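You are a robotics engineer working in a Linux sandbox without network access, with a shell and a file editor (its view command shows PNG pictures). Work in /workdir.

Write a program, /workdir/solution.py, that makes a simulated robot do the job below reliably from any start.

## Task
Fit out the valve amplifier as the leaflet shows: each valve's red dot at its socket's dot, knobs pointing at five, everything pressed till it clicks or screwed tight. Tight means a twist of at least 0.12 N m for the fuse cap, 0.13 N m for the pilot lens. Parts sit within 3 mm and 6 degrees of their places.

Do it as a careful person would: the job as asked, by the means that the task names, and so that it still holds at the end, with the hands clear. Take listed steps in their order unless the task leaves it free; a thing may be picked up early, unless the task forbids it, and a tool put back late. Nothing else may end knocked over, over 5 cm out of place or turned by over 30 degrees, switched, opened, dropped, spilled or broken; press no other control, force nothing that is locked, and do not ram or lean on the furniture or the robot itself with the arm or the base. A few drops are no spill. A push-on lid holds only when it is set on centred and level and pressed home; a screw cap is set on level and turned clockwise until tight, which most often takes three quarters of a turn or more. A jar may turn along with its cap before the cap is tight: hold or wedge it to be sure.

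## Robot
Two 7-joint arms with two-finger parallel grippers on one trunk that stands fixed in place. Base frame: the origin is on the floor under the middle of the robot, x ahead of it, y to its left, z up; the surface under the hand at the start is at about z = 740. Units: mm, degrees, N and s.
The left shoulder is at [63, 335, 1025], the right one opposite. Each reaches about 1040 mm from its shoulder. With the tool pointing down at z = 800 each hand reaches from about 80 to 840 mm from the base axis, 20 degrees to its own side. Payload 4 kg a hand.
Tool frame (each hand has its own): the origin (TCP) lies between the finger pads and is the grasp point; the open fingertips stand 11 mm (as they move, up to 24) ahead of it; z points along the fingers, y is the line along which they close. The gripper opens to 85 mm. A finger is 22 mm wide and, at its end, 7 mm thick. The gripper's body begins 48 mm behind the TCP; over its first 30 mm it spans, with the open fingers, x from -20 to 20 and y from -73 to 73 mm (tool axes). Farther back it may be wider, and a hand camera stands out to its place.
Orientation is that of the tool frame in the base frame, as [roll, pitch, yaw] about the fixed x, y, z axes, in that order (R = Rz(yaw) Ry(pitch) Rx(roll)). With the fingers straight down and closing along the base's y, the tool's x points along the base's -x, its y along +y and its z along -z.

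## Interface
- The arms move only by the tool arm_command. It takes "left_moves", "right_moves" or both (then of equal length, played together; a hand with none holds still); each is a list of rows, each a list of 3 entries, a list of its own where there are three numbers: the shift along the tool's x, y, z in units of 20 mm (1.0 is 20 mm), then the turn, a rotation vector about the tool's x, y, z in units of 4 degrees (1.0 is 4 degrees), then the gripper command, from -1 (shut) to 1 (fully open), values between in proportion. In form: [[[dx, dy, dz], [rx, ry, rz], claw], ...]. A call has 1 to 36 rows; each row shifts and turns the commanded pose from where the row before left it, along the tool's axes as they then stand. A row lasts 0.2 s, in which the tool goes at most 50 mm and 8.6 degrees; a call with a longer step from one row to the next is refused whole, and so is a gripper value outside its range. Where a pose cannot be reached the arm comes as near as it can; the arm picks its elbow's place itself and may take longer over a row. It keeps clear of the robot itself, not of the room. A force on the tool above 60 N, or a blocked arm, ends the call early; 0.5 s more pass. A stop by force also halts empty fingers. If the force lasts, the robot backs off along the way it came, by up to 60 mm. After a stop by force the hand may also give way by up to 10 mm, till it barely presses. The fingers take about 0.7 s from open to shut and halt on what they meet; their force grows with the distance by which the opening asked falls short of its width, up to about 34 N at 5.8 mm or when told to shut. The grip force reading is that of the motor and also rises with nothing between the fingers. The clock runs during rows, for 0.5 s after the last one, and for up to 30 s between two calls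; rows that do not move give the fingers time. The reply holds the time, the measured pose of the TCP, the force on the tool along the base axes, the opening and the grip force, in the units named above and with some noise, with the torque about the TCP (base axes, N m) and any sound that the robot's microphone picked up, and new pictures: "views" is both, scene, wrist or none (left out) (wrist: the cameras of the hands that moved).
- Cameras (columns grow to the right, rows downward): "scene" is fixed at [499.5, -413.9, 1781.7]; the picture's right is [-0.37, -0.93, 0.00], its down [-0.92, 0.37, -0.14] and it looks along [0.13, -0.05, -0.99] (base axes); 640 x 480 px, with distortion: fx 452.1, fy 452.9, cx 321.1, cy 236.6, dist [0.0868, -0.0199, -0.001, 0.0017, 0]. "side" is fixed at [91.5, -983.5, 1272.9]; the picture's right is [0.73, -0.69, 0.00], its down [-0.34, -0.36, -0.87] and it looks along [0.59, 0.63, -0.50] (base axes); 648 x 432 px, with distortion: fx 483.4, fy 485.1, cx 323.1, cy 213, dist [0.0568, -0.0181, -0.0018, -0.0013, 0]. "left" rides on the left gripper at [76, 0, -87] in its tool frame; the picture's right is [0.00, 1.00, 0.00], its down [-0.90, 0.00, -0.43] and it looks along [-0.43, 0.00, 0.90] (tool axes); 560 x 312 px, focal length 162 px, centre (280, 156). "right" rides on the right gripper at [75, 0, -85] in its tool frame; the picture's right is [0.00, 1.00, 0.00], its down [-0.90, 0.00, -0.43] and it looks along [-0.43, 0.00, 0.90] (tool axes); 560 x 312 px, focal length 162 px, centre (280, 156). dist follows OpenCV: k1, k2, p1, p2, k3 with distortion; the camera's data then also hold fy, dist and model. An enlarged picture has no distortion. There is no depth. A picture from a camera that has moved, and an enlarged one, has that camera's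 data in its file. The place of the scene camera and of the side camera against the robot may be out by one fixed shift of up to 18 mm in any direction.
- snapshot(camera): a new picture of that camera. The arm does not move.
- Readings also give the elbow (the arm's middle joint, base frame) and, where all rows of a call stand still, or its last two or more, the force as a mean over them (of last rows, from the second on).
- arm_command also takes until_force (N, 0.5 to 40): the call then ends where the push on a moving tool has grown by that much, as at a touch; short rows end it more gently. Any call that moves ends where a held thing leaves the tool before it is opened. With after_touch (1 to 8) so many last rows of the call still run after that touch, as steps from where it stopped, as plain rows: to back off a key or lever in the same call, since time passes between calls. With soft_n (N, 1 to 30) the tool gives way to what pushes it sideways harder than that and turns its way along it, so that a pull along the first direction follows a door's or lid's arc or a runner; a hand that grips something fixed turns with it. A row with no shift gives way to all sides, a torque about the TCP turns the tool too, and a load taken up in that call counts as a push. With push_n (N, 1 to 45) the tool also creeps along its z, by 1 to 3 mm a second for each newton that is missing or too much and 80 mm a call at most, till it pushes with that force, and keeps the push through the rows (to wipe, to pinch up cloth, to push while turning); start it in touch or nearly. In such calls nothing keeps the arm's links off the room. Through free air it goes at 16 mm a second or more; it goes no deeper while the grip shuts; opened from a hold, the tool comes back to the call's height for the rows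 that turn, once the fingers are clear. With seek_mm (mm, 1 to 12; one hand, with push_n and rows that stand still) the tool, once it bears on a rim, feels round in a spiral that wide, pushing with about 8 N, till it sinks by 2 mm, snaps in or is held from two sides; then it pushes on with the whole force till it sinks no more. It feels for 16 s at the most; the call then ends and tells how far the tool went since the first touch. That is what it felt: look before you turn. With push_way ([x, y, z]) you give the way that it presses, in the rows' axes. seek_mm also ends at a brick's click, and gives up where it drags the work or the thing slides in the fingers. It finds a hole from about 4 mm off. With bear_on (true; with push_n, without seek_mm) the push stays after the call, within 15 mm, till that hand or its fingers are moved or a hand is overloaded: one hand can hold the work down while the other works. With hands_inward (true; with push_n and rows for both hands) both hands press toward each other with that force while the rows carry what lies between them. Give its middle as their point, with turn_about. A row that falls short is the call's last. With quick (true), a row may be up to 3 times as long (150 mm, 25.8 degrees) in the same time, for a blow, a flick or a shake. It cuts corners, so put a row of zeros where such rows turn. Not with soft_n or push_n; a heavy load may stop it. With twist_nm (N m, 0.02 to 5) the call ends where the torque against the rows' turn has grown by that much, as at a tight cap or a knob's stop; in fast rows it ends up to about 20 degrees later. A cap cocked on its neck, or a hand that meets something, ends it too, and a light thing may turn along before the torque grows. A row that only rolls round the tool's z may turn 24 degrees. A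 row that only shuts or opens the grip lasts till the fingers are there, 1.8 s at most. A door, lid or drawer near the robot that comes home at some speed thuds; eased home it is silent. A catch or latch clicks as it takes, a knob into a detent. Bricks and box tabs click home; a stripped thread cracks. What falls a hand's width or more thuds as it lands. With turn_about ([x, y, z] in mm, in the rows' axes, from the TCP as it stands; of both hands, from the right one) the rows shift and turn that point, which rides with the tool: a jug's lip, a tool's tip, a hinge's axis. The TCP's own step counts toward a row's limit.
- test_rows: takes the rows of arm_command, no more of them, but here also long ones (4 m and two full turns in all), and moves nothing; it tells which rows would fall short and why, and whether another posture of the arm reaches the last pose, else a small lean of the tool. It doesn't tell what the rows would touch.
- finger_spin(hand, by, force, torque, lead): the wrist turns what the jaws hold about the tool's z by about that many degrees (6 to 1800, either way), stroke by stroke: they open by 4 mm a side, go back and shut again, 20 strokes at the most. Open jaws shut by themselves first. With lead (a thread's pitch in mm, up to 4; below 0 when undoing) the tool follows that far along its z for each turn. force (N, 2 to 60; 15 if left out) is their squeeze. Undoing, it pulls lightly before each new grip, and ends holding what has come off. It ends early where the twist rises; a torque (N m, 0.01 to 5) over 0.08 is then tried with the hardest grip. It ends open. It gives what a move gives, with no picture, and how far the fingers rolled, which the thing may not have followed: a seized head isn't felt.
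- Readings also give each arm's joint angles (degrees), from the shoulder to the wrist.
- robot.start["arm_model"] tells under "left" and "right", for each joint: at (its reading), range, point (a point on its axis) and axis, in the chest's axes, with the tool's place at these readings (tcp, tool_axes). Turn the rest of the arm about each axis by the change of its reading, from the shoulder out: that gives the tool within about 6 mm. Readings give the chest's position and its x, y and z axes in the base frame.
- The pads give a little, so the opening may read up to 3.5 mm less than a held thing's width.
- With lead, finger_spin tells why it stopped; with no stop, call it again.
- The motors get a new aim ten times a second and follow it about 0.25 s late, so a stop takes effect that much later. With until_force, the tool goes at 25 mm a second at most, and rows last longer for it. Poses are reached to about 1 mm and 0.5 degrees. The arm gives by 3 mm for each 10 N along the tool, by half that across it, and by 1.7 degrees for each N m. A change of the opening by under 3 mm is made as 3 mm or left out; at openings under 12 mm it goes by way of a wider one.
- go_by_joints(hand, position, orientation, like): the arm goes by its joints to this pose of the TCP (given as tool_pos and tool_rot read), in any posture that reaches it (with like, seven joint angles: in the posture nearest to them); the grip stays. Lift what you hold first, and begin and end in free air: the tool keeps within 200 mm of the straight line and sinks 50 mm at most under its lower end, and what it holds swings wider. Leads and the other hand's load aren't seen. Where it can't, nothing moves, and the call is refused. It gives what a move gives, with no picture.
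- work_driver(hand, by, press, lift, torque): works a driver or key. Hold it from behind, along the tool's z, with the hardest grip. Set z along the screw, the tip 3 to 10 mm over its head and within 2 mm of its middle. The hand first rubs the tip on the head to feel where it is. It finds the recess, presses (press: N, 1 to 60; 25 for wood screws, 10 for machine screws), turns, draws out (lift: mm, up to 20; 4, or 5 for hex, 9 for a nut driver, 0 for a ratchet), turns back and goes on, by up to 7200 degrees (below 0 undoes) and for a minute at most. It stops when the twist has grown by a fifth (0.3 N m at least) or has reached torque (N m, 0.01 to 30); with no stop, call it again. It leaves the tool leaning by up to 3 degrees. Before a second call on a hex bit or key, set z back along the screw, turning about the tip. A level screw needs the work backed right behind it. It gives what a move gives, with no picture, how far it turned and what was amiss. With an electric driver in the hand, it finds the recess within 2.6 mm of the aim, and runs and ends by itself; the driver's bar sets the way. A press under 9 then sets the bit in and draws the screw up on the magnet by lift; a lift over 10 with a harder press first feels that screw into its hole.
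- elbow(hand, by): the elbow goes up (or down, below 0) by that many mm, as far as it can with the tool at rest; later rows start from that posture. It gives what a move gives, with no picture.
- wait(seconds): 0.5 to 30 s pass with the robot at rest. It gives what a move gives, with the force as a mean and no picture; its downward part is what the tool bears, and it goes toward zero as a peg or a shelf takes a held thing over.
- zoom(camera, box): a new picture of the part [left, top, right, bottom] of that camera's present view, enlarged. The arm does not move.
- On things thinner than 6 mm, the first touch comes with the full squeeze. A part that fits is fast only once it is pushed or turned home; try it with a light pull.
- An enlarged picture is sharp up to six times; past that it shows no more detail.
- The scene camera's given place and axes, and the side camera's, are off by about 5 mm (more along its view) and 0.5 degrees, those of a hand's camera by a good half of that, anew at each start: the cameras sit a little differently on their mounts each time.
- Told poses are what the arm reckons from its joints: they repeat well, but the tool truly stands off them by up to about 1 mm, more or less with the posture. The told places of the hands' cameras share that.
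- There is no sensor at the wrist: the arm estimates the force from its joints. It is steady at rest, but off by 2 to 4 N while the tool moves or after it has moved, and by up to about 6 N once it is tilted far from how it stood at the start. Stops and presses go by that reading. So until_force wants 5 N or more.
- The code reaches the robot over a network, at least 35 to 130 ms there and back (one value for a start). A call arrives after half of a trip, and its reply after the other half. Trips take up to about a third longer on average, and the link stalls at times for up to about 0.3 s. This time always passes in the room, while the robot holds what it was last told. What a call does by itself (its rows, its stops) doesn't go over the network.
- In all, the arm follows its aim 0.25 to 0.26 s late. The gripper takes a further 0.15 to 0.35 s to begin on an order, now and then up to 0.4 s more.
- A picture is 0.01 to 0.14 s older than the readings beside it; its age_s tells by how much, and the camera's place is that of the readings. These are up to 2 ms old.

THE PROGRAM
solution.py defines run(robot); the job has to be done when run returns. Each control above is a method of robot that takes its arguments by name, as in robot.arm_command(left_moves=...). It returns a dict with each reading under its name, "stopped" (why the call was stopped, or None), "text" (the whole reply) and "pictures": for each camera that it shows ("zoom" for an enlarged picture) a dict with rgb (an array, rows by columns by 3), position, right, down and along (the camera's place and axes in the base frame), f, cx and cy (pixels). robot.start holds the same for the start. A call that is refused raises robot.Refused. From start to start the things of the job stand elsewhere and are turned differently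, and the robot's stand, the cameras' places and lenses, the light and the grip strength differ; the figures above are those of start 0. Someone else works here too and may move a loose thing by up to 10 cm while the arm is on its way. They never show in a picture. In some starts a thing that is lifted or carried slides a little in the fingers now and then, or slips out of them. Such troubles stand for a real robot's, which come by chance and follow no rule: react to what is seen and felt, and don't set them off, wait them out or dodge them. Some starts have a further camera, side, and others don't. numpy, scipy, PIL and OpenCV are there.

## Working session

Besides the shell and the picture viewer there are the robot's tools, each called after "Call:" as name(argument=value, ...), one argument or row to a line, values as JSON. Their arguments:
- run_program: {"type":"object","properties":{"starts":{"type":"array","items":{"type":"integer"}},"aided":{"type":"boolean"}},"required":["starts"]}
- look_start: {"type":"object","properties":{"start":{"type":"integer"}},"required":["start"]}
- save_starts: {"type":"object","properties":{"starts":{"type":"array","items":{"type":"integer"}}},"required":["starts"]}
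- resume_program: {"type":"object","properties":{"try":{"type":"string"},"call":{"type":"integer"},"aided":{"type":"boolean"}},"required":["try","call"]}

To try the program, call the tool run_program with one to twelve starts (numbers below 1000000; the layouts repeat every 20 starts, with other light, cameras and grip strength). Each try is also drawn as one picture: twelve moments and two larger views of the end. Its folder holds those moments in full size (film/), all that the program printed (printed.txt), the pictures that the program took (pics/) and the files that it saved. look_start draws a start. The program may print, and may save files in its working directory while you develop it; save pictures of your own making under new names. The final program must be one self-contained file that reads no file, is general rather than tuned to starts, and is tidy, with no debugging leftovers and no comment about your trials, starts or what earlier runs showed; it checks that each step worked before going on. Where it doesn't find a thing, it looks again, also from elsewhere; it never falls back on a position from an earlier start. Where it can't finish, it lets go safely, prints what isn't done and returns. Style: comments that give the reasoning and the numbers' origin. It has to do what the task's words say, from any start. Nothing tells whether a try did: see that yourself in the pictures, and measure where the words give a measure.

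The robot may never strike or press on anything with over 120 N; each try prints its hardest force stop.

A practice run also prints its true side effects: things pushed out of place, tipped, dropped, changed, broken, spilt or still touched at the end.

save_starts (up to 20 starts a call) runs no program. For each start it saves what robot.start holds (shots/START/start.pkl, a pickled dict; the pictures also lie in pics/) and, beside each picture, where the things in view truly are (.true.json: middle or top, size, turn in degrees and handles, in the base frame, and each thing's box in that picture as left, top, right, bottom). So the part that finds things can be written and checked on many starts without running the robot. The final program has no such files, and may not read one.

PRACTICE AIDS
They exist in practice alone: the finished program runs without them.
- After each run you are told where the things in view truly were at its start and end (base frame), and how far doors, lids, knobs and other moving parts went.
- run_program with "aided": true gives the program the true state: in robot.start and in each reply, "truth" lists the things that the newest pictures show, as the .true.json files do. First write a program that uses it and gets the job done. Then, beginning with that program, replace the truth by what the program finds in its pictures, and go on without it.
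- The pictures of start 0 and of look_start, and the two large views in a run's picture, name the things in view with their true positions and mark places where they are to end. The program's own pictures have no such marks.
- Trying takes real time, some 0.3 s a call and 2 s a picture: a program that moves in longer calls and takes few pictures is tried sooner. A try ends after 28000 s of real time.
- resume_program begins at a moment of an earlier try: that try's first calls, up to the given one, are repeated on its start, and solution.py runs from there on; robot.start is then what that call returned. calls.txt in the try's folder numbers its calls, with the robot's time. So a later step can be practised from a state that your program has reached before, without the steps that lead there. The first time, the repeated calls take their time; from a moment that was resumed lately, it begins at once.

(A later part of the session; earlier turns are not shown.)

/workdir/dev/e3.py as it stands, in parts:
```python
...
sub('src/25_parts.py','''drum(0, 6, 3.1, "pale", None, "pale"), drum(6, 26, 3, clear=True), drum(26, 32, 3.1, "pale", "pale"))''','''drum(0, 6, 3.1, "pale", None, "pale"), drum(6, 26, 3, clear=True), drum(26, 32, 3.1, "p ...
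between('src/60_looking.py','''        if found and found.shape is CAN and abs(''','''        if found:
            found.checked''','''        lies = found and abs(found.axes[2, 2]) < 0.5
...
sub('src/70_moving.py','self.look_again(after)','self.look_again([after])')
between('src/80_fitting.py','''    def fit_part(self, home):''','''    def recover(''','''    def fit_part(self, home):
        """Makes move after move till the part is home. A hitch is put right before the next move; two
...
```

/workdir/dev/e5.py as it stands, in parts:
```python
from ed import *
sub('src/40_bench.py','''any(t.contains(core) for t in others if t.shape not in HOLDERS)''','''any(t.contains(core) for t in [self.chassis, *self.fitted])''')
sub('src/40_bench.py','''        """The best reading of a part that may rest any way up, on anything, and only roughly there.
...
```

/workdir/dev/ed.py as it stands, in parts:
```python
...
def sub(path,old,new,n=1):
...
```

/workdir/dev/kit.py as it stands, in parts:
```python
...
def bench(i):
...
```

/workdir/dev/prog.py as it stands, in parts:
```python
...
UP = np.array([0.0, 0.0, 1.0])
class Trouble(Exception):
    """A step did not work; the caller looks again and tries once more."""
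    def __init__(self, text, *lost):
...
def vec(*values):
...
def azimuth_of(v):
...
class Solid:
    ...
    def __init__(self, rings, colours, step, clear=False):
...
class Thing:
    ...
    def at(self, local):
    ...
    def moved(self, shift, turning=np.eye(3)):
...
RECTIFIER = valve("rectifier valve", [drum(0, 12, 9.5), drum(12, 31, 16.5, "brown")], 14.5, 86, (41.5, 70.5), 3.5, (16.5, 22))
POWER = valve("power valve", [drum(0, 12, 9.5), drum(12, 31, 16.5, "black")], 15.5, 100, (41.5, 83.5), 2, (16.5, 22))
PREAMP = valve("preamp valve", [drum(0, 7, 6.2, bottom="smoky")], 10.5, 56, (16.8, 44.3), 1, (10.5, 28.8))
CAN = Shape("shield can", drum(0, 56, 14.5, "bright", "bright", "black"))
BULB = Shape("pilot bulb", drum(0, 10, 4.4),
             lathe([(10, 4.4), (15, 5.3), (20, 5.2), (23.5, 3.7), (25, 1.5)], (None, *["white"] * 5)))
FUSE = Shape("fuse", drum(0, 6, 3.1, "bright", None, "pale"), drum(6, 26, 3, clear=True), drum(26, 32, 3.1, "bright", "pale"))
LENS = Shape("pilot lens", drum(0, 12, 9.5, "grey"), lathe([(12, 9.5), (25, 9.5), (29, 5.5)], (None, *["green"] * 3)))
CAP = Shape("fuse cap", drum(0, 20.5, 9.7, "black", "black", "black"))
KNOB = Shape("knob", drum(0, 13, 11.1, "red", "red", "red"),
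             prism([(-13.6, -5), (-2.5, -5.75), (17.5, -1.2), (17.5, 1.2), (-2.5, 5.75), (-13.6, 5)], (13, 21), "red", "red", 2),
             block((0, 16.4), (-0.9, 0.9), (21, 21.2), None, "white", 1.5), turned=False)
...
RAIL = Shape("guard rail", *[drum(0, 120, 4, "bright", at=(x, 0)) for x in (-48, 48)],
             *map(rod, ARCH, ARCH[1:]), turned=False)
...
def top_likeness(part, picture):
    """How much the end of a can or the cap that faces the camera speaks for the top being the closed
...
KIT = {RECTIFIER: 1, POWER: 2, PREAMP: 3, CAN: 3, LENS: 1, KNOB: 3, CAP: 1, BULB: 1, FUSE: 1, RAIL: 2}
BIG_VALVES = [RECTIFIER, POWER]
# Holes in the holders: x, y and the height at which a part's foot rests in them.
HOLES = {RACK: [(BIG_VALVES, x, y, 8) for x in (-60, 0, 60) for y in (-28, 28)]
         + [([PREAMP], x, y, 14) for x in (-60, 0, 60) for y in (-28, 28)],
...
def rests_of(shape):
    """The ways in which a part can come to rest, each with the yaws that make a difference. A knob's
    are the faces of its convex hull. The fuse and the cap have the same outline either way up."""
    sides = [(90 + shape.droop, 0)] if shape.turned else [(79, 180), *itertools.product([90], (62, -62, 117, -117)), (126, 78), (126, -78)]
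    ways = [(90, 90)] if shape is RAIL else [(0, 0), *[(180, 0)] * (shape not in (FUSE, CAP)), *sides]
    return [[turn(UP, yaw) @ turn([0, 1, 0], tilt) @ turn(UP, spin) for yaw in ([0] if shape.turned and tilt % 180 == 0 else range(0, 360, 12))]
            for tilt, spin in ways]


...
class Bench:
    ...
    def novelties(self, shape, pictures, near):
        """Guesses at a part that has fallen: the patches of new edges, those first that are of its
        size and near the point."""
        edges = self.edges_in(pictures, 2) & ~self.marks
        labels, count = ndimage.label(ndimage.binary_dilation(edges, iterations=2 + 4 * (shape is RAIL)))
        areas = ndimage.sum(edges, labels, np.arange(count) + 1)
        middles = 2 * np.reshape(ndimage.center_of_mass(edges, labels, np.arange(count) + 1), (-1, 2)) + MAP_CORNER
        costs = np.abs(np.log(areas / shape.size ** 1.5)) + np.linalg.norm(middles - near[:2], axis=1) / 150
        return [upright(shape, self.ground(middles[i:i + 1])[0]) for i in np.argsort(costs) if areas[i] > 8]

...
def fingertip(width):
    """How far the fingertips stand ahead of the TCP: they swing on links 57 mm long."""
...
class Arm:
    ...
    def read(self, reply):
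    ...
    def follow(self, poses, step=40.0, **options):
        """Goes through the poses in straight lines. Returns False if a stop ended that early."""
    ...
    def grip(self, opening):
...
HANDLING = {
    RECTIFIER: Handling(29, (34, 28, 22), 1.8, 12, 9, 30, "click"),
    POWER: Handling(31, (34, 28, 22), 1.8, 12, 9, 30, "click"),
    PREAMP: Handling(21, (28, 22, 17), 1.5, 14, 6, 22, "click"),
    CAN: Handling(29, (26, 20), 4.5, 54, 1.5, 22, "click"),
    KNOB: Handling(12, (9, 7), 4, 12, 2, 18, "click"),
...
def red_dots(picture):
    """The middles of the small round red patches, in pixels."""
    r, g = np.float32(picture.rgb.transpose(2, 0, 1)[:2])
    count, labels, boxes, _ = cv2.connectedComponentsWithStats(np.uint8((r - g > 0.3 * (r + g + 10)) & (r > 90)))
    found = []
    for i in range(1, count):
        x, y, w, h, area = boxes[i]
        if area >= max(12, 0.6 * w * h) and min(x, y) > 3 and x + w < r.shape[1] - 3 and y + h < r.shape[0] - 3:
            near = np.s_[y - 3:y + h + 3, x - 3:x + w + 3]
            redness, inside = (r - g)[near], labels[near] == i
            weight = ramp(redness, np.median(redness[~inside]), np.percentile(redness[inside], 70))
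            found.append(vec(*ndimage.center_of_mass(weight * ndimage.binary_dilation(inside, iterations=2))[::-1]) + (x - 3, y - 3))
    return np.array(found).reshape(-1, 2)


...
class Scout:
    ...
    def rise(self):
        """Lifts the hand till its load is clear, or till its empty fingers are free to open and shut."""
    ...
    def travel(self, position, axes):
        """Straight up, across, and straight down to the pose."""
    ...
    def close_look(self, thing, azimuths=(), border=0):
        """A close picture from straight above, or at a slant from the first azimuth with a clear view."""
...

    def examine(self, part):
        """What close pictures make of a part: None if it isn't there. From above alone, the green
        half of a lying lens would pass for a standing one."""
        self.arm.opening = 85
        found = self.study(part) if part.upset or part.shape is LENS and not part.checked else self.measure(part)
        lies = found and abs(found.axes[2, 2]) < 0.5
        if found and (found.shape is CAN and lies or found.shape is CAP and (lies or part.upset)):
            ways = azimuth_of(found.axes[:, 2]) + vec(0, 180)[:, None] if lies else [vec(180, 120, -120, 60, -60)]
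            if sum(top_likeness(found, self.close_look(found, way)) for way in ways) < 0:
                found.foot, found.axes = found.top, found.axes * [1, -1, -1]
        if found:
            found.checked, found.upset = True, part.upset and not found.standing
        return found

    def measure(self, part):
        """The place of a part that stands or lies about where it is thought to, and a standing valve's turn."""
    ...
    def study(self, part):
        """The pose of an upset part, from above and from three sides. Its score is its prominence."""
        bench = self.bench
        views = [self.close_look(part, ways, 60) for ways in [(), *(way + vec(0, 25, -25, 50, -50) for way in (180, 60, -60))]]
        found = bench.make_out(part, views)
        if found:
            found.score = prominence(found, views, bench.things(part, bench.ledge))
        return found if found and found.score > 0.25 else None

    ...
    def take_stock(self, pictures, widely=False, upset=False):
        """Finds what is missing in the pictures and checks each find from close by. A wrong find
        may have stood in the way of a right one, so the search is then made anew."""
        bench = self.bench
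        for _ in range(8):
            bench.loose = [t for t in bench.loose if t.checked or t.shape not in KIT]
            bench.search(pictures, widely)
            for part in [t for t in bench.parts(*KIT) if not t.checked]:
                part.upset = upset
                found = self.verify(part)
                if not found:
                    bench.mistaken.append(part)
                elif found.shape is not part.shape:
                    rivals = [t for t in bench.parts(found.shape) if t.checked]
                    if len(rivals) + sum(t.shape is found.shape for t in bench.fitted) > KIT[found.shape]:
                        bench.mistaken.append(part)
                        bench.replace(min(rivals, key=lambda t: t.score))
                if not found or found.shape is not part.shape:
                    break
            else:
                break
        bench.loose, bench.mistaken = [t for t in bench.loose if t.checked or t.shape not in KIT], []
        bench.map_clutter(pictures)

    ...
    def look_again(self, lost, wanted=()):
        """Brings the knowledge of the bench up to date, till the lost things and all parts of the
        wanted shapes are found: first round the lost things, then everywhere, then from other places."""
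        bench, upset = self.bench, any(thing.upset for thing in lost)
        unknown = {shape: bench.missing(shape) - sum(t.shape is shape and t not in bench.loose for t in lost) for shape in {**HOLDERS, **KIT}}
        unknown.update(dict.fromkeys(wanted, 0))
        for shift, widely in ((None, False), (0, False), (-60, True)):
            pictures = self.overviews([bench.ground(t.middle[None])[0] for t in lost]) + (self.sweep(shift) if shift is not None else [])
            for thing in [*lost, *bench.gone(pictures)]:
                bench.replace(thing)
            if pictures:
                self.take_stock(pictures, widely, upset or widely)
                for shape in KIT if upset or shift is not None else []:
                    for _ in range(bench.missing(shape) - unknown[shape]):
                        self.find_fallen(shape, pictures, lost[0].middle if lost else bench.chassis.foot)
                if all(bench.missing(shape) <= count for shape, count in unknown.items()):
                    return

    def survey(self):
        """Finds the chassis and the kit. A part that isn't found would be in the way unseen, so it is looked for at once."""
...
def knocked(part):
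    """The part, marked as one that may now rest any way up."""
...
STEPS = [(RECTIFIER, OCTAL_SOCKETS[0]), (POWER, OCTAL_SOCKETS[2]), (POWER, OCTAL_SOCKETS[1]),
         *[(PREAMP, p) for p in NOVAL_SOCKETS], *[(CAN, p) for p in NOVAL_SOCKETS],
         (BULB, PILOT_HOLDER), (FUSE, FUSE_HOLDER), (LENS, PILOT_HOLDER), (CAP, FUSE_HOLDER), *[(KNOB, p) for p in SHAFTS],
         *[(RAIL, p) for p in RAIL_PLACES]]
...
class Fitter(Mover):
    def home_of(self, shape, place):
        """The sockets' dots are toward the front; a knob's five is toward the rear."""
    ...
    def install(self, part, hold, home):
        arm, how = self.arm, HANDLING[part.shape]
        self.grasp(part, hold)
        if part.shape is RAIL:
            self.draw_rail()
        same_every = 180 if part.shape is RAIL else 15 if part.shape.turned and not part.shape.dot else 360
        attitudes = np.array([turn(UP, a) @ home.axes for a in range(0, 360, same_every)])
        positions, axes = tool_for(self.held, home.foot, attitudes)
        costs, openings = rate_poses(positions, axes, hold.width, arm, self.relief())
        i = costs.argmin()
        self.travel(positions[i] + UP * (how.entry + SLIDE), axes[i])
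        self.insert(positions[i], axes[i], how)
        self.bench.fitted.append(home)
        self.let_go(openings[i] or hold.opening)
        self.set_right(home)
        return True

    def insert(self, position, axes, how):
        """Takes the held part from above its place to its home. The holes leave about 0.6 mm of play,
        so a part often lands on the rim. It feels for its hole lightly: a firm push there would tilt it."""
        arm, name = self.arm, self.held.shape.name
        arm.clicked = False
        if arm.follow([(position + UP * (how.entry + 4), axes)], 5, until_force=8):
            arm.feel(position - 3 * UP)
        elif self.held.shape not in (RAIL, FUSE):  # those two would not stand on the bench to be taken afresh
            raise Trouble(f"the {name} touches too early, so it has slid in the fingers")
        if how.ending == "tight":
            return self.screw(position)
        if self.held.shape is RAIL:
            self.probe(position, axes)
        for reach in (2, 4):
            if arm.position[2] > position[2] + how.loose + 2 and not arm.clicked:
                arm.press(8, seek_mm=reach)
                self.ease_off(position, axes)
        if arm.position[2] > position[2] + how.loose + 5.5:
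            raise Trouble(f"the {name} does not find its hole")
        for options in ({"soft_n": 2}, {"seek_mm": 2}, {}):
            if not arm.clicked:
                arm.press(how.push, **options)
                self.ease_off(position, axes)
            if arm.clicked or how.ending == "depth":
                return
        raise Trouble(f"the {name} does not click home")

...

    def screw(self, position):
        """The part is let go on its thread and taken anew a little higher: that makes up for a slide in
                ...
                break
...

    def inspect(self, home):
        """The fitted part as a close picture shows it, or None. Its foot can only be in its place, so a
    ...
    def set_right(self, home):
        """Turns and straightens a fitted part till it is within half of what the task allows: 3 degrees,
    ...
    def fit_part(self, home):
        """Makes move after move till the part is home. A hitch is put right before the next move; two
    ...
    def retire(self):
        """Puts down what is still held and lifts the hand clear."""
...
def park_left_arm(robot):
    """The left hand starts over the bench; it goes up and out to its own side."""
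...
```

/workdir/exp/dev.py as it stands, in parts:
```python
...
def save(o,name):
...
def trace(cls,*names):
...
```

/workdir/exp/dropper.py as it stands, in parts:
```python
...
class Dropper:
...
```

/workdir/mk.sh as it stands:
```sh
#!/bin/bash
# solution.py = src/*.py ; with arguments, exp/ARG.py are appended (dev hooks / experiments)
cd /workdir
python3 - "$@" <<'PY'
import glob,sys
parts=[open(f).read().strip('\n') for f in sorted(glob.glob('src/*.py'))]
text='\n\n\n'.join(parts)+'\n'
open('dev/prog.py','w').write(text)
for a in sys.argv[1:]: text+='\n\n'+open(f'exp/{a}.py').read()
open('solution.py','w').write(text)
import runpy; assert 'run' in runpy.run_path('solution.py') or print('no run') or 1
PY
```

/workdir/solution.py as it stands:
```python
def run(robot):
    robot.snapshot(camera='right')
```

```bash
cd /workdir; rm -rf src_bak3; cp -r src src_bak3; cd dev; cat ed.py; python3 - <<'E'
from ed import *
sub('60_looking','''    def examine(self, part):
        """What close pictures make of a part: None if it isn't there. From above alone, the green
        half of a lying lens would pass for a standing one."""
        self.arm.opening = 85
        found = self.study(part) if part.upset or part.shape is LENS and not part.checked else self.measure(part)
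        lies = found and abs(found.axes[2, 2]) < 0.5
        if found and (found.shape is CAN and lies or found.shape is CAP and (lies or part.upset)):
            ways = azimuth_of(found.axes[:, 2]) + vec(0, 180)[:, None] if lies else [vec(180, 120, -120, 60, -60)]
            if sum(top_likeness(found, self.close_look(found, way)) for way in ways) < 0:
                found.foot, found.axes = found.top, found.axes * [1, -1, -1]
        if found:
            found.checked, found.upset = True, part.upset and not found.standing
        return found
''','''    def side_looks(self, thing, sides, border=0):
        """A close picture from each side (a choice of azimuths) that the arm can get to."""
        pictures = []
        for azimuths in sides:
            with contextlib.suppress(Trouble):
                pictures.append(self.close_look(thing, azimuths, border))
        return pictures

    def examine(self, part):
        """What close pictures make of a part: None if it isn't there. From above alone, the green
        half of a lying lens would pass for a standing one."""
        self.arm.opening = 85
        found = self.study(part) if part.upset or part.shape is LENS and not part.checked else self.measure(part)
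        if found:
            if self.end_for_end(found, part):
                found.foot, found.axes = found.top, found.axes * [1, -1, -1]
            found.checked, found.upset = True, part.upset and not found.standing
        return found

    def end_for_end(self, found, part):
        """Whether a new reading of the part has its ends mixed up. The fuse's are alike and keep the
        names that they had; those of a can or the cap have to be looked at."""
        if found.shape is FUSE:
            return found.axes[:, 2] @ part.axes[:, 2] < -0.5
        if found.shape in (CAN, CAP) and abs(found.axes[2, 2]) < 0.5:
            sides = azimuth_of(found.axes[:, 2]) + vec(0, 180)[:, None]
        else:
            sides = [vec(180, 120, -120, 60, -60)] if found.shape is CAP and part.upset else []
        return sum(top_likeness(found, view) for view in self.side_looks(found, sides)) < 0
''')
sub('60_looking','''        bench = self.bench
        views = [self.close_look(part, ways, 60) for ways in [(), *(way + vec(0, 25, -25, 50, -50) for way in (180, 60, -60))]]
''','''        bench, sides = self.bench, vec(180, 60, -60)[:, None] + vec(0, 25, -25, 50, -50)
        views = [self.close_look(part, border=60), *self.side_looks(part, sides, 60)]
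''')
sub('60_looking','''                part.upset = upset
''','''                part.upset = upset and part.shape is not RAIL
''')
sub('60_looking','''                for shape in KIT if upset or shift is not None else []:
''','''                for shape in SMALL_PARTS if upset or shift is not None else []:
''')
sub('40_bench','''BIG_VALVES = [RECTIFIER, POWER]
''','''BIG_VALVES = [RECTIFIER, POWER]
SMALL_PARTS = [shape for shape in KIT if shape is not RAIL]  # these can be picked up however they have fallen
''')
sub('40_bench','''    ways = [(90, 90)] if shape is RAIL else [(0, 0), *[(180, 0)] * (shape not in (FUSE, CAP)), *sides]
''','''    ways = [(0, 0), *[(180, 0)] * (shape not in (FUSE, CAP)), *sides]
''')
sub('40_bench','iterations=2 + 4 * (shape is RAIL)))','iterations=2))')
sub('80_fitting','''        self.set_right(home)
        return True
''','''        self.set_right(home)
        if how.ending == "tight":
            self.screw(home, axes[i])
        return True
''')
sub('80_fitting','''            return self.screw(position)
''','''            return  # it rests on its thread
''')
s=open('../src/80_fitting.py').read()
a=s.index('    def screw('); b=s.index('    def inspect(')
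s=s[:a]+'''    def screw(self, home, axes):
        """Turns the part that rests on its thread to 0.2 N m, half as much again as the task asks. The
        fingertips stay 6 mm higher than they set it down: the knuckles have to pass over the transformer."""
        arm, how = self.arm, HANDLING[home.shape]
        position = home.top + UP * (fingertip(how.width) - how.depths[0] + 6)
        for _ in range(3):
            arm.grip(how.width + 9)
            self.travel(position, axes)
            arm.read(self.robot.finger_spin(hand="right", by=1260, force=15, torque=0.2, lead=1))
            arm.aim = arm.position, arm.axes
            tight = "rose to the torque" in arm.stopped and np.linalg.norm((arm.position - position)[:2]) < 3
            self.rise()
            self.set_right(home)
            if tight:
                return
        self.bench.fitted.remove(home)
        raise Trouble(f"the {home.shape.name} did not come tight", knocked(home.moved(0)))

'''+s[b:]
open('../src/80_fitting.py','w').write(s)
E
cd ..; ./mk.sh dev job; python3 -c "
import sys; sys.path.insert(0,'dev')
from prog import *
print(fingertip(19.5), CAP.length, LENS.length, CAP.length+fingertip(19.5)-11, LENS.length+fingertip(19)-18)"; grep -h '> install \(pilot lens\|fuse cap\)' runs/060*/log.txt | grep -o '(\[.*\], A\[[^]]*\]' | awk '{print $4}' | sort | uniq -c
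```

```text
import os
def full(path):
    return '/workdir/'+path if os.path.exists('/workdir/'+path) else '/workdir/src/'+path+'.py'
def sub(path,old,new,n=1):
    path=full(path); s=open(path).read(); assert s.count(old)>=1,(path,old); open(path,'w').write(s.replace(old,new,n))
def between(path,a,b,new):
    path=full(path); s=open(path).read(); i=s.index(a); j=s.index(b,i) if b else len(s); open(path,'w').write(s[:i]+new+s[j:])
24.49175378947379 20.5 29.0 33.99175378947379 35.509845640906626
     12 34.],
     12 35.5],
```

```bash
cd /workdir/dev; python3 - <<'E'
from ed import *
sub('80_fitting','''            self.travel(position, axes)
            arm.read(self.robot.finger_spin(hand="right", by=1260, force=15, torque=0.2, lead=1))
            arm.aim = arm.position, arm.axes
''','''            self.travel(position + 20 * UP, axes)
            if arm.follow([(position, axes)], 5, until_force=8):
                arm.read(self.robot.finger_spin(hand="right", by=1260, force=15, torque=0.2, lead=1))
                arm.aim = arm.position, arm.axes
''')
E
cd ..; cat > exp/rec2.py <<'E'
trace(Scout,'find_fallen'); trace(Fitter,'screw')
LIMIT=2400
ODDS={RECTIFIER:0,POWER:0,PREAMP:0,CAN:0,BULB:0.3,FUSE:0.5,LENS:0.3,CAP:0.5,KNOB:0.1,RAIL:0.1}
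def run(robot):
    DEV.__init__(robot); rng=Dropper.rng; rng.seed(int(robot.start['right_tool_pos'][0]*10))
    try:
        park_left_arm(DEV); J=Fitter(DEV); J.survey()
        for st in STEPS:
            Dropper.armed=rng.random()<ODDS[st[0]]
            try: J.fit_part(J.home_of(*st))
            except Trouble as e:
                say('GAVE UP',st[0].name,e); save(J,'ck_%d.pkl'%DEV.calls); break
        J.retire()
    except Exception: say('CRASH',traceback.format_exc()[-900:]); print('CRASH')
E
./mk.sh dev job dropper rec2
```

```text
(no output)
```

Call:
run_program(
  starts=[275,276,277,278,279,280,281,282,283,284],
)

```text
start 275: the program ran to its end; ended at 2235 s after 1016 calls; force stops 0; side effects: none; picture: runs/065_start275/film.png
truly, at the start (base frame, mm): pilot bulb middle [564.0, -792.0, 752.0], turned 118.0 degrees; guard rail middle [796.0, -222.0, 814.0], turned 2.0 degrees; guard rail middle [844.0, -221.0, 814.0], turned 2.0 degrees; rectifier valve middle [722.0, -146.0, 791.0], turned -67.0 degrees; power valve middle [662.0, -144.0, 798.0], turned -132.0 degrees; power valve middle [476.0, -177.0, 756.0], turned 26.0 degrees; preamp valve middle [720.0, -202.0, 782.0], turned -122.0 degrees; shield can middle [428.0, -313.0, 754.0], turned -51.0 degrees; preamp valve middle [629.0, -294.0, 750.0], turned -78.0 degrees; shield can middle [478.0, -591.0, 754.0], turned -157.0 degrees; preamp valve middle [531.0, -336.0, 750.0], turned 108.0 degrees; shield can middle [593.0, -572.0, 754.0], turned -82.0 degrees; pointer knob middle [447.0, -464.0, 750.0], turned 128.0 degrees; pointer knob middle [554.0, -638.0, 750.0], turned -10.0 degrees; pointer knob middle [563.0, -725.0, 750.0], turned -153.0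 degrees; fuse cap middle [635.0, -715.0, 750.0], turned 133.0 degrees
truly, at the end (base frame, mm): pilot bulb middle [678.0, -390.0, 806.0], turned -179.0 degrees; guard rail middle [741.0, -657.0, 844.0], turned -90.0 degrees; guard rail middle [739.0, -323.0, 844.0], turned -90.0 degrees; rectifier valve middle [795.0, -443.0, 838.0], turned -90.0 degrees; power valve middle [795.0, -545.0, 845.0], turned -90.0 degrees; power valve middle [795.0, -494.0, 845.0], turned -91.0 degrees; preamp valve middle [734.0, -470.0, 823.0], turned -90.0 degrees; shield can middle [734.0, -470.0, 826.0], turned -77.0 degrees; preamp valve middle [734.0, -574.0, 823.0], turned -90.0 degrees; shield can middle [734.0, -522.0, 826.0], turned 45.0 degrees; preamp valve middle [734.0, -522.0, 823.0], turned -90.0 degrees; shield can middle [734.0, -574.0, 826.0], turned -92.0 degrees; pointer knob middle [677.0, -590.0, 808.0], turned -90.0 degrees; pointer knob middle [677.0, -525.0, 808.0], turned -90.0 degrees; pointer knob middle [677.0, -460.0, 808.0], turned -89.0 degrees; fuse cap middle [728.0, -390.0, 807.0], turned 72.0 degrees

start 276: the program ran to its end; ended at 2196 s after 1015 calls; force stops 0; side effects: none; picture: runs/065_start276/film.png
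truly, at the start (base frame, mm): pilot bulb middle [584.0, -857.0, 752.0], turned -58.0 degrees; guard rail middle [797.0, -176.0, 814.0], turned 2.0 degrees; guard rail middle [845.0, -174.0, 814.0], turned 2.0 degrees; rectifier valve middle [705.0, -189.0, 791.0], turned -65.0 degrees; power valve middle [656.0, -112.0, 756.0], turned 131.0 degrees; power valve middle [470.0, -144.0, 756.0], turned 40.0 degrees; preamp valve middle [704.0, -285.0, 750.0], turned 81.0 degrees; shield can middle [410.0, -389.0, 754.0], turned 170.0 degrees; preamp valve middle [645.0, -245.0, 782.0], turned -45.0 degrees; shield can middle [742.0, -125.0, 754.0], turned 128.0 degrees; preamp valve middle [541.0, -226.0, 750.0], turned 1.0 degrees; shield can middle [602.0, -322.0, 754.0], turned 52.0 degrees; pointer knob middle [493.0, -489.0, 750.0], turned 27.0 degrees; pointer knob middle [553.0, -509.0, 750.0], turned -119.0 degrees; pointer knob middle [480.0, -616.0, 750.0], turned 81.0 degrees; fuse cap middle [572.0, -440.0, 750.0], turned -9.0 degrees
truly, at the end (base frame, mm): glass fuse middle [620.0, -723.0, 760.0], turned -104.0 degrees; pilot bulb middle [638.0, -643.0, 745.0], turned 5.0 degrees; guard rail middle [797.0, -176.0, 814.0], turned 2.0 degrees; guard rail middle [845.0, -174.0, 814.0], turned 2.0 degrees; rectifier valve middle [795.0, -443.0, 838.0], turned -90.0 degrees; power valve middle [796.0, -494.0, 845.0], turned -89.0 degrees; power valve middle [795.0, -545.0, 845.0], turned -90.0 degrees; preamp valve middle [734.0, -574.0, 823.0], turned -89.0 degrees; shield can middle [734.0, -574.0, 826.0], turned 150.0 degrees; preamp valve middle [734.0, -470.0, 823.0], turned -90.0 degrees; shield can middle [734.0, -522.0, 826.0], turned -90.0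 degrees; preamp valve middle [735.0, -522.0, 823.0], turned -90.0 degrees; shield can middle [734.0, -470.0, 826.0], turned 76.0 degrees; pointer knob middle [493.0, -489.0, 750.0], turned 27.0 degrees; pointer knob middle [553.0, -509.0, 750.0], turned -119.0 degrees; pointer knob middle [480.0, -616.0, 750.0], turned 81.0 degrees

start 277: the program ran to its end; ended at 2172 s after 935 calls; force stops 0; side effects: none; picture: runs/065_start277/film.png
truly, at the start (base frame, mm): pilot bulb middle [469.0, -665.0, 752.0], turned -127.0 degrees; guard rail middle [798.0, -203.0, 814.0], turned 14.0 degrees; guard rail middle [845.0, -191.0, 814.0], turned 14.0 degrees; rectifier valve middle [721.0, -141.0, 783.0], turned -121.0 degrees; power valve middle [646.0, -124.0, 756.0], turned -111.0 degrees; power valve middle [422.0, -264.0, 756.0], turned 7.0 degrees; preamp valve middle [712.0, -259.0, 782.0], turned -121.0 degrees; shield can middle [529.0, -469.0, 754.0], turned -23.0 degrees; preamp valve middle [652.0, -258.0, 782.0], turned -46.0 degrees; shield can middle [502.0, -393.0, 754.0], turned 21.0 degrees; preamp valve middle [592.0, -257.0, 782.0], turned -76.0 degrees; shield can middle [573.0, -345.0, 754.0], turned -83.0 degrees; pointer knob middle [561.0, -531.0, 750.0], turned 176.0 degrees; pointer knob middle [571.0, -599.0, 750.0], turned 100.0 degrees; pointer knob middle [462.0, -514.0, 750.0], turned 12.0 degrees; fuse cap middle [764.0, -752.0, 750.0], turned -25.0 degrees
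truly, at the end (base frame, mm): pilot bulb middle [678.0, -389.0, 806.0], turned -82.0 degrees; guard rail middle [740.0, -657.0, 844.0], turned 90.0 degrees; guard rail middle [740.0, -323.0, 844.0], turned 90.0 degrees; rectifier valve middle [795.0, -443.0, 838.0], turned -89.0 degrees; power valve middle [795.0, -494.0, 845.0], turned -90.0 degrees; power valve middle [795.0, -545.0, 845.0], turned -90.0 degrees; preamp valve middle [734.0, -574.0, 823.0], turned -90.0 degrees; shield can middle [734.0, -522.0, 826.0], turned -106.0 degrees; preamp valve middle [734.0, -470.0, 823.0], turned -90.0 degrees; shield can middle [734.0, -470.0, 826.0], turned 46.0 degrees; preamp valve middle [734.0, -522.0, 823.0], turned -90.0 degrees; shield can middle [734.0, -574.0, 826.0], turned 62.0 degrees; pointer knob middle [677.0, -460.0, 808.0], turned -90.0 degrees; pointer knob middle [677.0, -590.0, 808.0], turned -90.0 degrees; pointer knob middle [677.0, -525.0, 808.0], turned -90.0 degrees; fuse cap middle [728.0, -390.0, 807.0], turned 123.0 degrees

start 278: the program ran to its end; ended at 2766 s after 1226 calls; force stops 0; side effects: none; picture: runs/065_start278/film.png
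truly, at the start (base frame, mm): glass fuse middle [739.0, -792.0, 760.0], turned -116.0 degrees; pilot bulb middle [607.0, -469.0, 752.0], turned -131.0 degrees; guard rail middle [791.0, -210.0, 814.0], turned 0.0 degrees; guard rail middle [839.0, -210.0, 814.0], turned 0.0 degrees; rectifier valve middle [730.0, -140.0, 756.0], turned -99.0 degrees; power valve middle [636.0, -86.0, 756.0], turned -14.0 degrees; power valve middle [567.0, -109.0, 756.0], turned -33.0 degrees; preamp valve middle [705.0, -245.0, 782.0], turned -120.0 degrees; shield can middle [562.0, -411.0, 754.0], turned -18.0 degrees; preamp valve middle [645.0, -245.0, 782.0], turned -45.0 degrees; shield can middle [505.0, -526.0, 754.0], turned -99.0 degrees; preamp valve middle [497.0, -203.0, 750.0], turned 152.0 degrees; shield can middle [463.0, -416.0, 754.0], turned 39.0 degrees; pointer knob middle [559.0, -530.0, 750.0], turned 43.0 degrees; pointer knob middle [594.0, -587.0, 750.0], turned 100.0 degrees; pointer knob middle [572.0, -727.0, 750.0], turned -32.0 degrees
truly, at the end (base frame, mm): pilot bulb middle [678.0, -390.0, 806.0], turned -4.0 degrees; guard rail middle [740.0, -657.0, 844.0], turned -90.0 degrees; guard rail middle [740.0, -323.0, 844.0], turned -90.0 degrees; rectifier valve middle [795.0, -443.0, 838.0], turned -90.0 degrees; power valve middle [795.0, -545.0, 845.0], turned -90.0 degrees; power valve middle [795.0, -494.0, 845.0], turned -91.0 degrees; preamp valve middle [734.0, -522.0, 823.0], turned -91.0 degrees; shield can middle [734.0, -574.0, 826.0], turned -46.0 degrees; preamp valve middle [734.0, -470.0, 823.0], turned -91.0 degrees; shield can middle [734.0, -470.0, 826.0], turned -76.0 degrees; preamp valve middle [734.0, -574.0, 823.0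], turned -90.0 degrees; shield can middle [734.0, -522.0, 826.0], turned -28.0 degrees; pointer knob middle [677.0, -590.0, 808.0], turned -91.0 degrees; pointer knob middle [677.0, -525.0, 808.0], turned -91.0 degrees; pointer knob middle [677.0, -460.0, 808.0], turned -89.0 degrees; fuse cap middle [728.0, -390.0, 807.0], turned -150.0 degrees

start 279: the program ran to its end; ended at 2245 s after 1089 calls; force stops 0; side effects: va block tipped; picture: runs/065_start279/film.png
truly, at the start (base frame, mm): pilot bulb middle [770.0, -845.0, 752.0], turned -135.0 degrees; guard rail middle [791.0, -180.0, 814.0], turned 2.0 degrees; guard rail middle [839.0, -178.0, 814.0], turned 2.0 degrees; rectifier valve middle [709.0, -150.0, 791.0], turned -65.0 degrees; power valve middle [649.0, -151.0, 798.0], turned -130.0 degrees; power valve middle [505.0, -232.0, 756.0], turned -179.0 degrees; preamp valve middle [710.0, -206.0, 782.0], turned -120.0 degrees; shield can middle [430.0, -452.0, 754.0], turned -7.0 degrees; preamp valve middle [650.0, -207.0, 782.0], turned -45.0 degrees; shield can middle [472.0, -358.0, 754.0], turned 6.0 degrees; preamp valve middle [592.0, -265.0, 750.0], turned -169.0 degrees; shield can middle [542.0, -417.0, 754.0], turned 111.0 degrees; pointer knob middle [550.0, -525.0, 750.0], turned -44.0 degrees; pointer knob middle [569.0, -652.0, 750.0], turned -34.0 degrees; pointer knob middle [433.0, -657.0, 750.0], turned 103.0 degrees; fuse cap middle [597.0, -581.0, 750.0], turned 127.0 degrees
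truly, at the end (base frame, mm): pilot bulb middle [678.0, -390.0, 806.0], turned -123.0 degrees; guard rail middle [490.0, -498.0, 744.0], turned -73.0 degrees; guard rail middle [808.0, -780.0, 750.0], turned 103.0 degrees; rectifier valve middle [795.0, -443.0, 839.0], turned -90.0 degrees; power valve middle [795.0, -544.0, 845.0], turned -89.0 degrees; power valve middle [795.0, -494.0, 846.0], turned -90.0 degrees; preamp valve middle [734.0, -522.0, 823.0], turned -90.0 degrees; shield can middle [734.0, -522.0, 826.0], turned 78.0 degrees; preamp valve middle [734.0, -470.0, 823.0], turned -91.0 degrees; shield can middle [734.0, -470.0, 826.0], turned 47.0 degrees; preamp valve middle [734.0, -574.0, 823.0], turned -91.0 degrees; shield can middle [734.0, -574.0, 826.0], turned 63.0 degrees; pointer knob middle [677.0, -460.0, 808.0], turned -90.0 degrees; pointer knob middle [677.0, -525.0, 808.0], turned -90.0 degrees; pointer knob middle [677.0, -590.0, 808.0], turned -90.0 degrees; fuse cap middle [728.0, -390.0, 807.0], turned 157.0 degrees

start 280: the program ran to its end; ended at 2945 s after 1389 calls; force stops 1, the hardest at 60 N; side effects: none; picture: runs/065_start280/film.png
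truly, at the start (base frame, mm): glass fuse middle [659.0, -757.0, 760.0], turned -75.0 degrees; pilot bulb middle [451.0, -706.0, 752.0], turned -8.0 degrees; guard rail middle [805.0, -179.0, 814.0], turned 0.0 degrees; guard rail middle [853.0, -180.0, 814.0], turned 0.0 degrees; rectifier valve middle [717.0, -192.0, 791.0], turned -65.0 degrees; power valve middle [657.0, -192.0, 798.0], turned -130.0 degrees; power valve middle [488.0, -140.0, 756.0], turned 52.0 degrees; preamp valve middle [716.0, -248.0, 782.0], turned -120.0 degrees; shield can middle [535.0, -373.0, 754.0], turned -19.0 degrees; preamp valve middle [656.0, -248.0, 782.0], turned -45.0 degrees; shield can middle [504.0, -288.0, 754.0], turned 133.0 degrees; preamp valve middle [522.0, -233.0, 750.0], turned 163.0 degrees; shield can middle [559.0, -447.0, 754.0], turned 109.0 degrees; pointer knob middle [519.0, -527.0, 750.0], turned 77.0 degrees; pointer knob middle [586.0, -546.0, 750.0], turned 44.0 degrees; pointer knob middle [466.0, -533.0, 750.0], turned -35.0 degrees
truly, at the end (base frame, mm): glass fuse middle [728.0, -390.0, 798.0], turned -32.0 degrees; pilot bulb middle [678.0, -390.0, 806.0], turned 38.0 degrees; guard rail middle [805.0, -179.0, 814.0], turned 0.0 degrees; guard rail middle [853.0, -180.0, 814.0], turned 0.0 degrees; rectifier valve middle [795.0, -443.0, 838.0], turned -90.0 degrees; power valve middle [795.0, -545.0, 845.0], turned -89.0 degrees; power valve middle [795.0, -494.0, 845.0], turned -90.0 degrees; preamp valve middle [734.0, -522.0, 823.0], turned -90.0 degrees; shield can middle [734.0, -470.0, 826.0], turned -88.0 degrees; preamp valve middle [734.0, -470.0, 823.0], turned -90.0 degrees; shield can middle [734.0, -522.0, 826.0], turned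 15.0 degrees; preamp valve middle [734.0, -574.0, 823.0], turned -90.0 degrees; shield can middle [734.0, -574.0, 826.0], turned 73.0 degrees; pointer knob middle [568.0, -534.0, 750.0], turned 51.0 degrees; pointer knob middle [591.0, -546.0, 750.0], turned 32.0 degrees; pointer knob middle [677.0, -460.0, 808.0], turned -90.0 degrees

start 281: the program ran to its end; ended at 1718 s after 771 calls; force stops 0; side effects: none; picture: runs/065_start281/film.png
truly, at the start (base frame, mm): pilot bulb middle [651.0, -696.0, 752.0], turned -67.0 degrees; guard rail middle [774.0, -175.0, 814.0], turned -16.0 degrees; guard rail middle [820.0, -188.0, 814.0], turned -16.0 degrees; rectifier valve middle [638.0, -114.0, 756.0], turned 64.0 degrees; power valve middle [610.0, -180.0, 798.0], turned -133.0 degrees; power valve middle [552.0, -131.0, 756.0], turned -87.0 degrees; preamp valve middle [709.0, -248.0, 750.0], turned -176.0 degrees; shield can middle [494.0, -375.0, 754.0], turned 112.0 degrees; preamp valve middle [608.0, -236.0, 782.0], turned -48.0 degrees; shield can middle [579.0, -353.0, 754.0], turned -51.0 degrees; preamp valve middle [495.0, -206.0, 750.0], turned 176.0 degrees; shield can middle [475.0, -612.0, 754.0], turned 8.0 degrees; pointer knob middle [569.0, -486.0, 750.0], turned -54.0 degrees; pointer knob middle [512.0, -532.0, 750.0], turned 108.0 degrees; pointer knob middle [599.0, -549.0, 750.0], turned 174.0 degrees; fuse cap middle [579.0, -416.0, 750.0], turned 121.0 degrees
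truly, at the end (base frame, mm): pilot bulb middle [678.0, -390.0, 806.0], turned 39.0 degrees; guard rail middle [741.0, -657.0, 844.0], turned -90.0 degrees; guard rail middle [740.0, -323.0, 844.0], turned -90.0 degrees; rectifier valve middle [795.0, -443.0, 838.0], turned -90.0 degrees; power valve middle [795.0, -545.0, 845.0], turned -89.0 degrees; power valve middle [795.0, -494.0, 845.0], turned -92.0 degrees; preamp valve middle [734.0, -574.0, 823.0], turned -90.0 degrees; shield can middle [734.0, -470.0, 826.0], turned -77.0 degrees; preamp valve middle [734.0, -470.0, 823.0], turned -90.0 degrees; shield can middle [734.0, -522.0, 826.0], turned 44.0 degrees; preamp valve middle [734.0, -522.0, 823.0], turned -90.0 degrees; shield can middle [734.0, -574.0, 826.0], turned -76.0 degrees; pointer knob middle [677.0, -460.0, 808.0], turned -89.0 degrees; pointer knob middle [677.0, -590.0, 808.0], turned -89.0 degrees; pointer knob middle [677.0, -525.0, 808.0], turned -89.0 degrees; fuse cap middle [728.0, -390.0, 807.0], turned 136.0 degrees

start 282: the program ran to its end; ended at 1778 s after 783 calls; force stops 0; side effects: none; picture: runs/065_start282/film.png
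truly, at the start (base frame, mm): pilot bulb middle [474.0, -681.0, 752.0], turned -28.0 degrees; guard rail middle [713.0, -211.0, 814.0], turned 5.0 degrees; guard rail middle [761.0, -206.0, 814.0], turned 5.0 degrees; rectifier valve middle [624.0, -153.0, 756.0], turned -86.0 degrees; power valve middle [562.0, -117.0, 756.0], turned -85.0 degrees; power valve middle [451.0, -189.0, 756.0], turned 147.0 degrees; preamp valve middle [592.0, -294.0, 750.0], turned 89.0 degrees; shield can middle [587.0, -435.0, 754.0], turned 130.0 degrees; preamp valve middle [562.0, -247.0, 782.0], turned -58.0 degrees; shield can middle [443.0, -420.0, 754.0], turned -44.0 degrees; preamp valve middle [484.0, -283.0, 750.0], turned -116.0 degrees; shield can middle [592.0, -508.0, 754.0], turned -20.0 degrees; pointer knob middle [492.0, -587.0, 750.0], turned -13.0 degrees; pointer knob middle [572.0, -609.0, 750.0], turned 114.0 degrees; pointer knob middle [415.0, -580.0, 750.0], turned -160.0 degrees; fuse cap middle [535.0, -533.0, 750.0], turned 94.0 degrees
truly, at the end (base frame, mm): pilot bulb middle [678.0, -390.0, 806.0], turned 16.0 degrees; guard rail middle [741.0, -657.0, 844.0], turned -90.0 degrees; guard rail middle [740.0, -323.0, 844.0], turned -90.0 degrees; rectifier valve middle [795.0, -443.0, 838.0], turned -90.0 degrees; power valve middle [795.0, -545.0, 845.0], turned -90.0 degrees; power valve middle [795.0, -494.0, 845.0], turned -91.0 degrees; preamp valve middle [734.0, -574.0, 823.0], turned -90.0 degrees; shield can middle [734.0, -522.0, 826.0], turned 104.0 degrees; preamp valve middle [734.0, -470.0, 823.0], turned -90.0 degrees; shield can middle [734.0, -470.0, 826.0], turned -71.0 degrees; preamp valve middle [734.0, -522.0, 823.0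], turned -90.0 degrees; shield can middle [734.0, -574.0, 826.0], turned -15.0 degrees; pointer knob middle [677.0, -525.0, 808.0], turned -89.0 degrees; pointer knob middle [677.0, -590.0, 808.0], turned -90.0 degrees; pointer knob middle [677.0, -460.0, 808.0], turned -90.0 degrees; fuse cap middle [728.0, -390.0, 807.0], turned 133.0 degrees

start 283: the program ran to its end; ended at 2071 s after 922 calls; force stops 0; side effects: none; picture: runs/065_start283/film.png
truly, at the start (base frame, mm): pilot bulb middle [566.0, -597.0, 752.0], turned 113.0 degrees; guard rail middle [794.0, -207.0, 814.0], turned 11.0 degrees; guard rail middle [841.0, -198.0, 814.0], turned 11.0 degrees; rectifier valve middle [661.0, -128.0, 756.0], turned -119.0 degrees; power valve middle [646.0, -193.0, 798.0], turned -129.0 degrees; power valve middle [474.0, -172.0, 756.0], turned -108.0 degrees; preamp valve middle [708.0, -248.0, 782.0], turned -119.0 degrees; shield can middle [607.0, -539.0, 754.0], turned -96.0 degrees; preamp valve middle [648.0, -249.0, 782.0], turned -44.0 degrees; shield can middle [549.0, -498.0, 754.0], turned -160.0 degrees; preamp valve middle [508.0, -272.0, 750.0], turned -37.0 degrees; shield can middle [565.0, -406.0, 754.0], turned 7.0 degrees; pointer knob middle [483.0, -480.0, 750.0], turned -73.0 degrees; pointer knob middle [609.0, -636.0, 750.0], turned -166.0 degrees; pointer knob middle [494.0, -715.0, 750.0], turned 80.0 degrees; fuse cap middle [474.0, -553.0, 750.0], turned 42.0 degrees
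truly, at the end (base frame, mm): pilot bulb middle [678.0, -390.0, 806.0], turned 142.0 degrees; guard rail middle [740.0, -656.0, 844.0], turned 90.0 degrees; guard rail middle [740.0, -322.0, 844.0], turned 90.0 degrees; rectifier valve middle [795.0, -443.0, 838.0], turned -90.0 degrees; power valve middle [795.0, -545.0, 845.0], turned -90.0 degrees; power valve middle [795.0, -494.0, 845.0], turned -90.0 degrees; preamp valve middle [734.0, -522.0, 823.0], turned -90.0 degrees; shield can middle [734.0, -574.0, 826.0], turned -90.0 degrees; preamp valve middle [734.0, -470.0, 823.0], turned -90.0 degrees; shield can middle [734.0, -522.0, 826.0], turned -120.0 degrees; preamp valve middle [734.0, -574.0, 823.0], turned -90.0 degrees; shield can middle [734.0, -470.0, 826.0], turned -89.0 degrees; pointer knob middle [677.0, -460.0, 808.0], turned -90.0 degrees; pointer knob middle [677.0, -590.0, 808.0], turned -92.0 degrees; pointer knob middle [677.0, -525.0, 808.0], turned -87.0 degrees; fuse cap middle [728.0, -390.0, 807.0], turned 45.0 degrees

start 284: the program ran to its end; ended at 1951 s after 835 calls; force stops 0; side effects: none; picture: runs/065_start284/film.png
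truly, at the start (base frame, mm): glass fuse middle [700.0, -715.0, 760.0], turned -111.0 degrees; pilot bulb middle [425.0, -678.0, 752.0], turned 1.0 degrees; guard rail middle [805.0, -217.0, 814.0], turned -2.0 degrees; guard rail middle [853.0, -219.0, 814.0], turned -2.0 degrees; rectifier valve middle [657.0, -126.0, 756.0], turned 93.0 degrees; power valve middle [645.0, -189.0, 798.0], turned -130.0 degrees; power valve middle [383.0, -274.0, 756.0], turned -48.0 degrees; preamp valve middle [746.0, -220.0, 750.0], turned -178.0 degrees; shield can middle [582.0, -450.0, 754.0], turned -128.0 degrees; preamp valve middle [627.0, -293.0, 750.0], turned -98.0 degrees; shield can middle [479.0, -217.0, 754.0], turned -10.0 degrees; preamp valve middle [485.0, -271.0, 750.0], turned -112.0 degrees; shield can middle [569.0, -369.0, 754.0], turned -154.0 degrees; pointer knob middle [532.0, -572.0, 750.0], turned 67.0 degrees; pointer knob middle [562.0, -520.0, 750.0], turned -91.0 degrees; pointer knob middle [505.0, -680.0, 750.0], turned 29.0 degrees
truly, at the end (base frame, mm): glass fuse middle [728.0, -390.0, 798.0], turned -79.0 degrees; pilot bulb middle [678.0, -390.0, 806.0], turned 46.0 degrees; guard rail middle [740.0, -657.0, 844.0], turned -90.0 degrees; guard rail middle [741.0, -323.0, 844.0], turned -90.0 degrees; rectifier valve middle [795.0, -443.0, 838.0], turned -90.0 degrees; power valve middle [795.0, -545.0, 845.0], turned -91.0 degrees; power valve middle [795.0, -494.0, 845.0], turned -89.0 degrees; preamp valve middle [734.0, -574.0, 823.0], turned -90.0 degrees; shield can middle [734.0, -522.0, 826.0], turned -42.0 degrees; preamp valve middle [734.0, -522.0, 823.0], turned -90.0 degrees; shield can middle [734.0, -470.0, 826.0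], turned 45.0 degrees; preamp valve middle [734.0, -470.0, 823.0], turned -90.0 degrees; shield can middle [734.0, -574.0, 826.0], turned -75.0 degrees; pointer knob middle [677.0, -525.0, 808.0], turned -91.0 degrees; pointer knob middle [677.0, -460.0, 808.0], turned -88.0 degrees; pointer knob middle [677.0, -590.0, 808.0], turned -90.0 degrees
```

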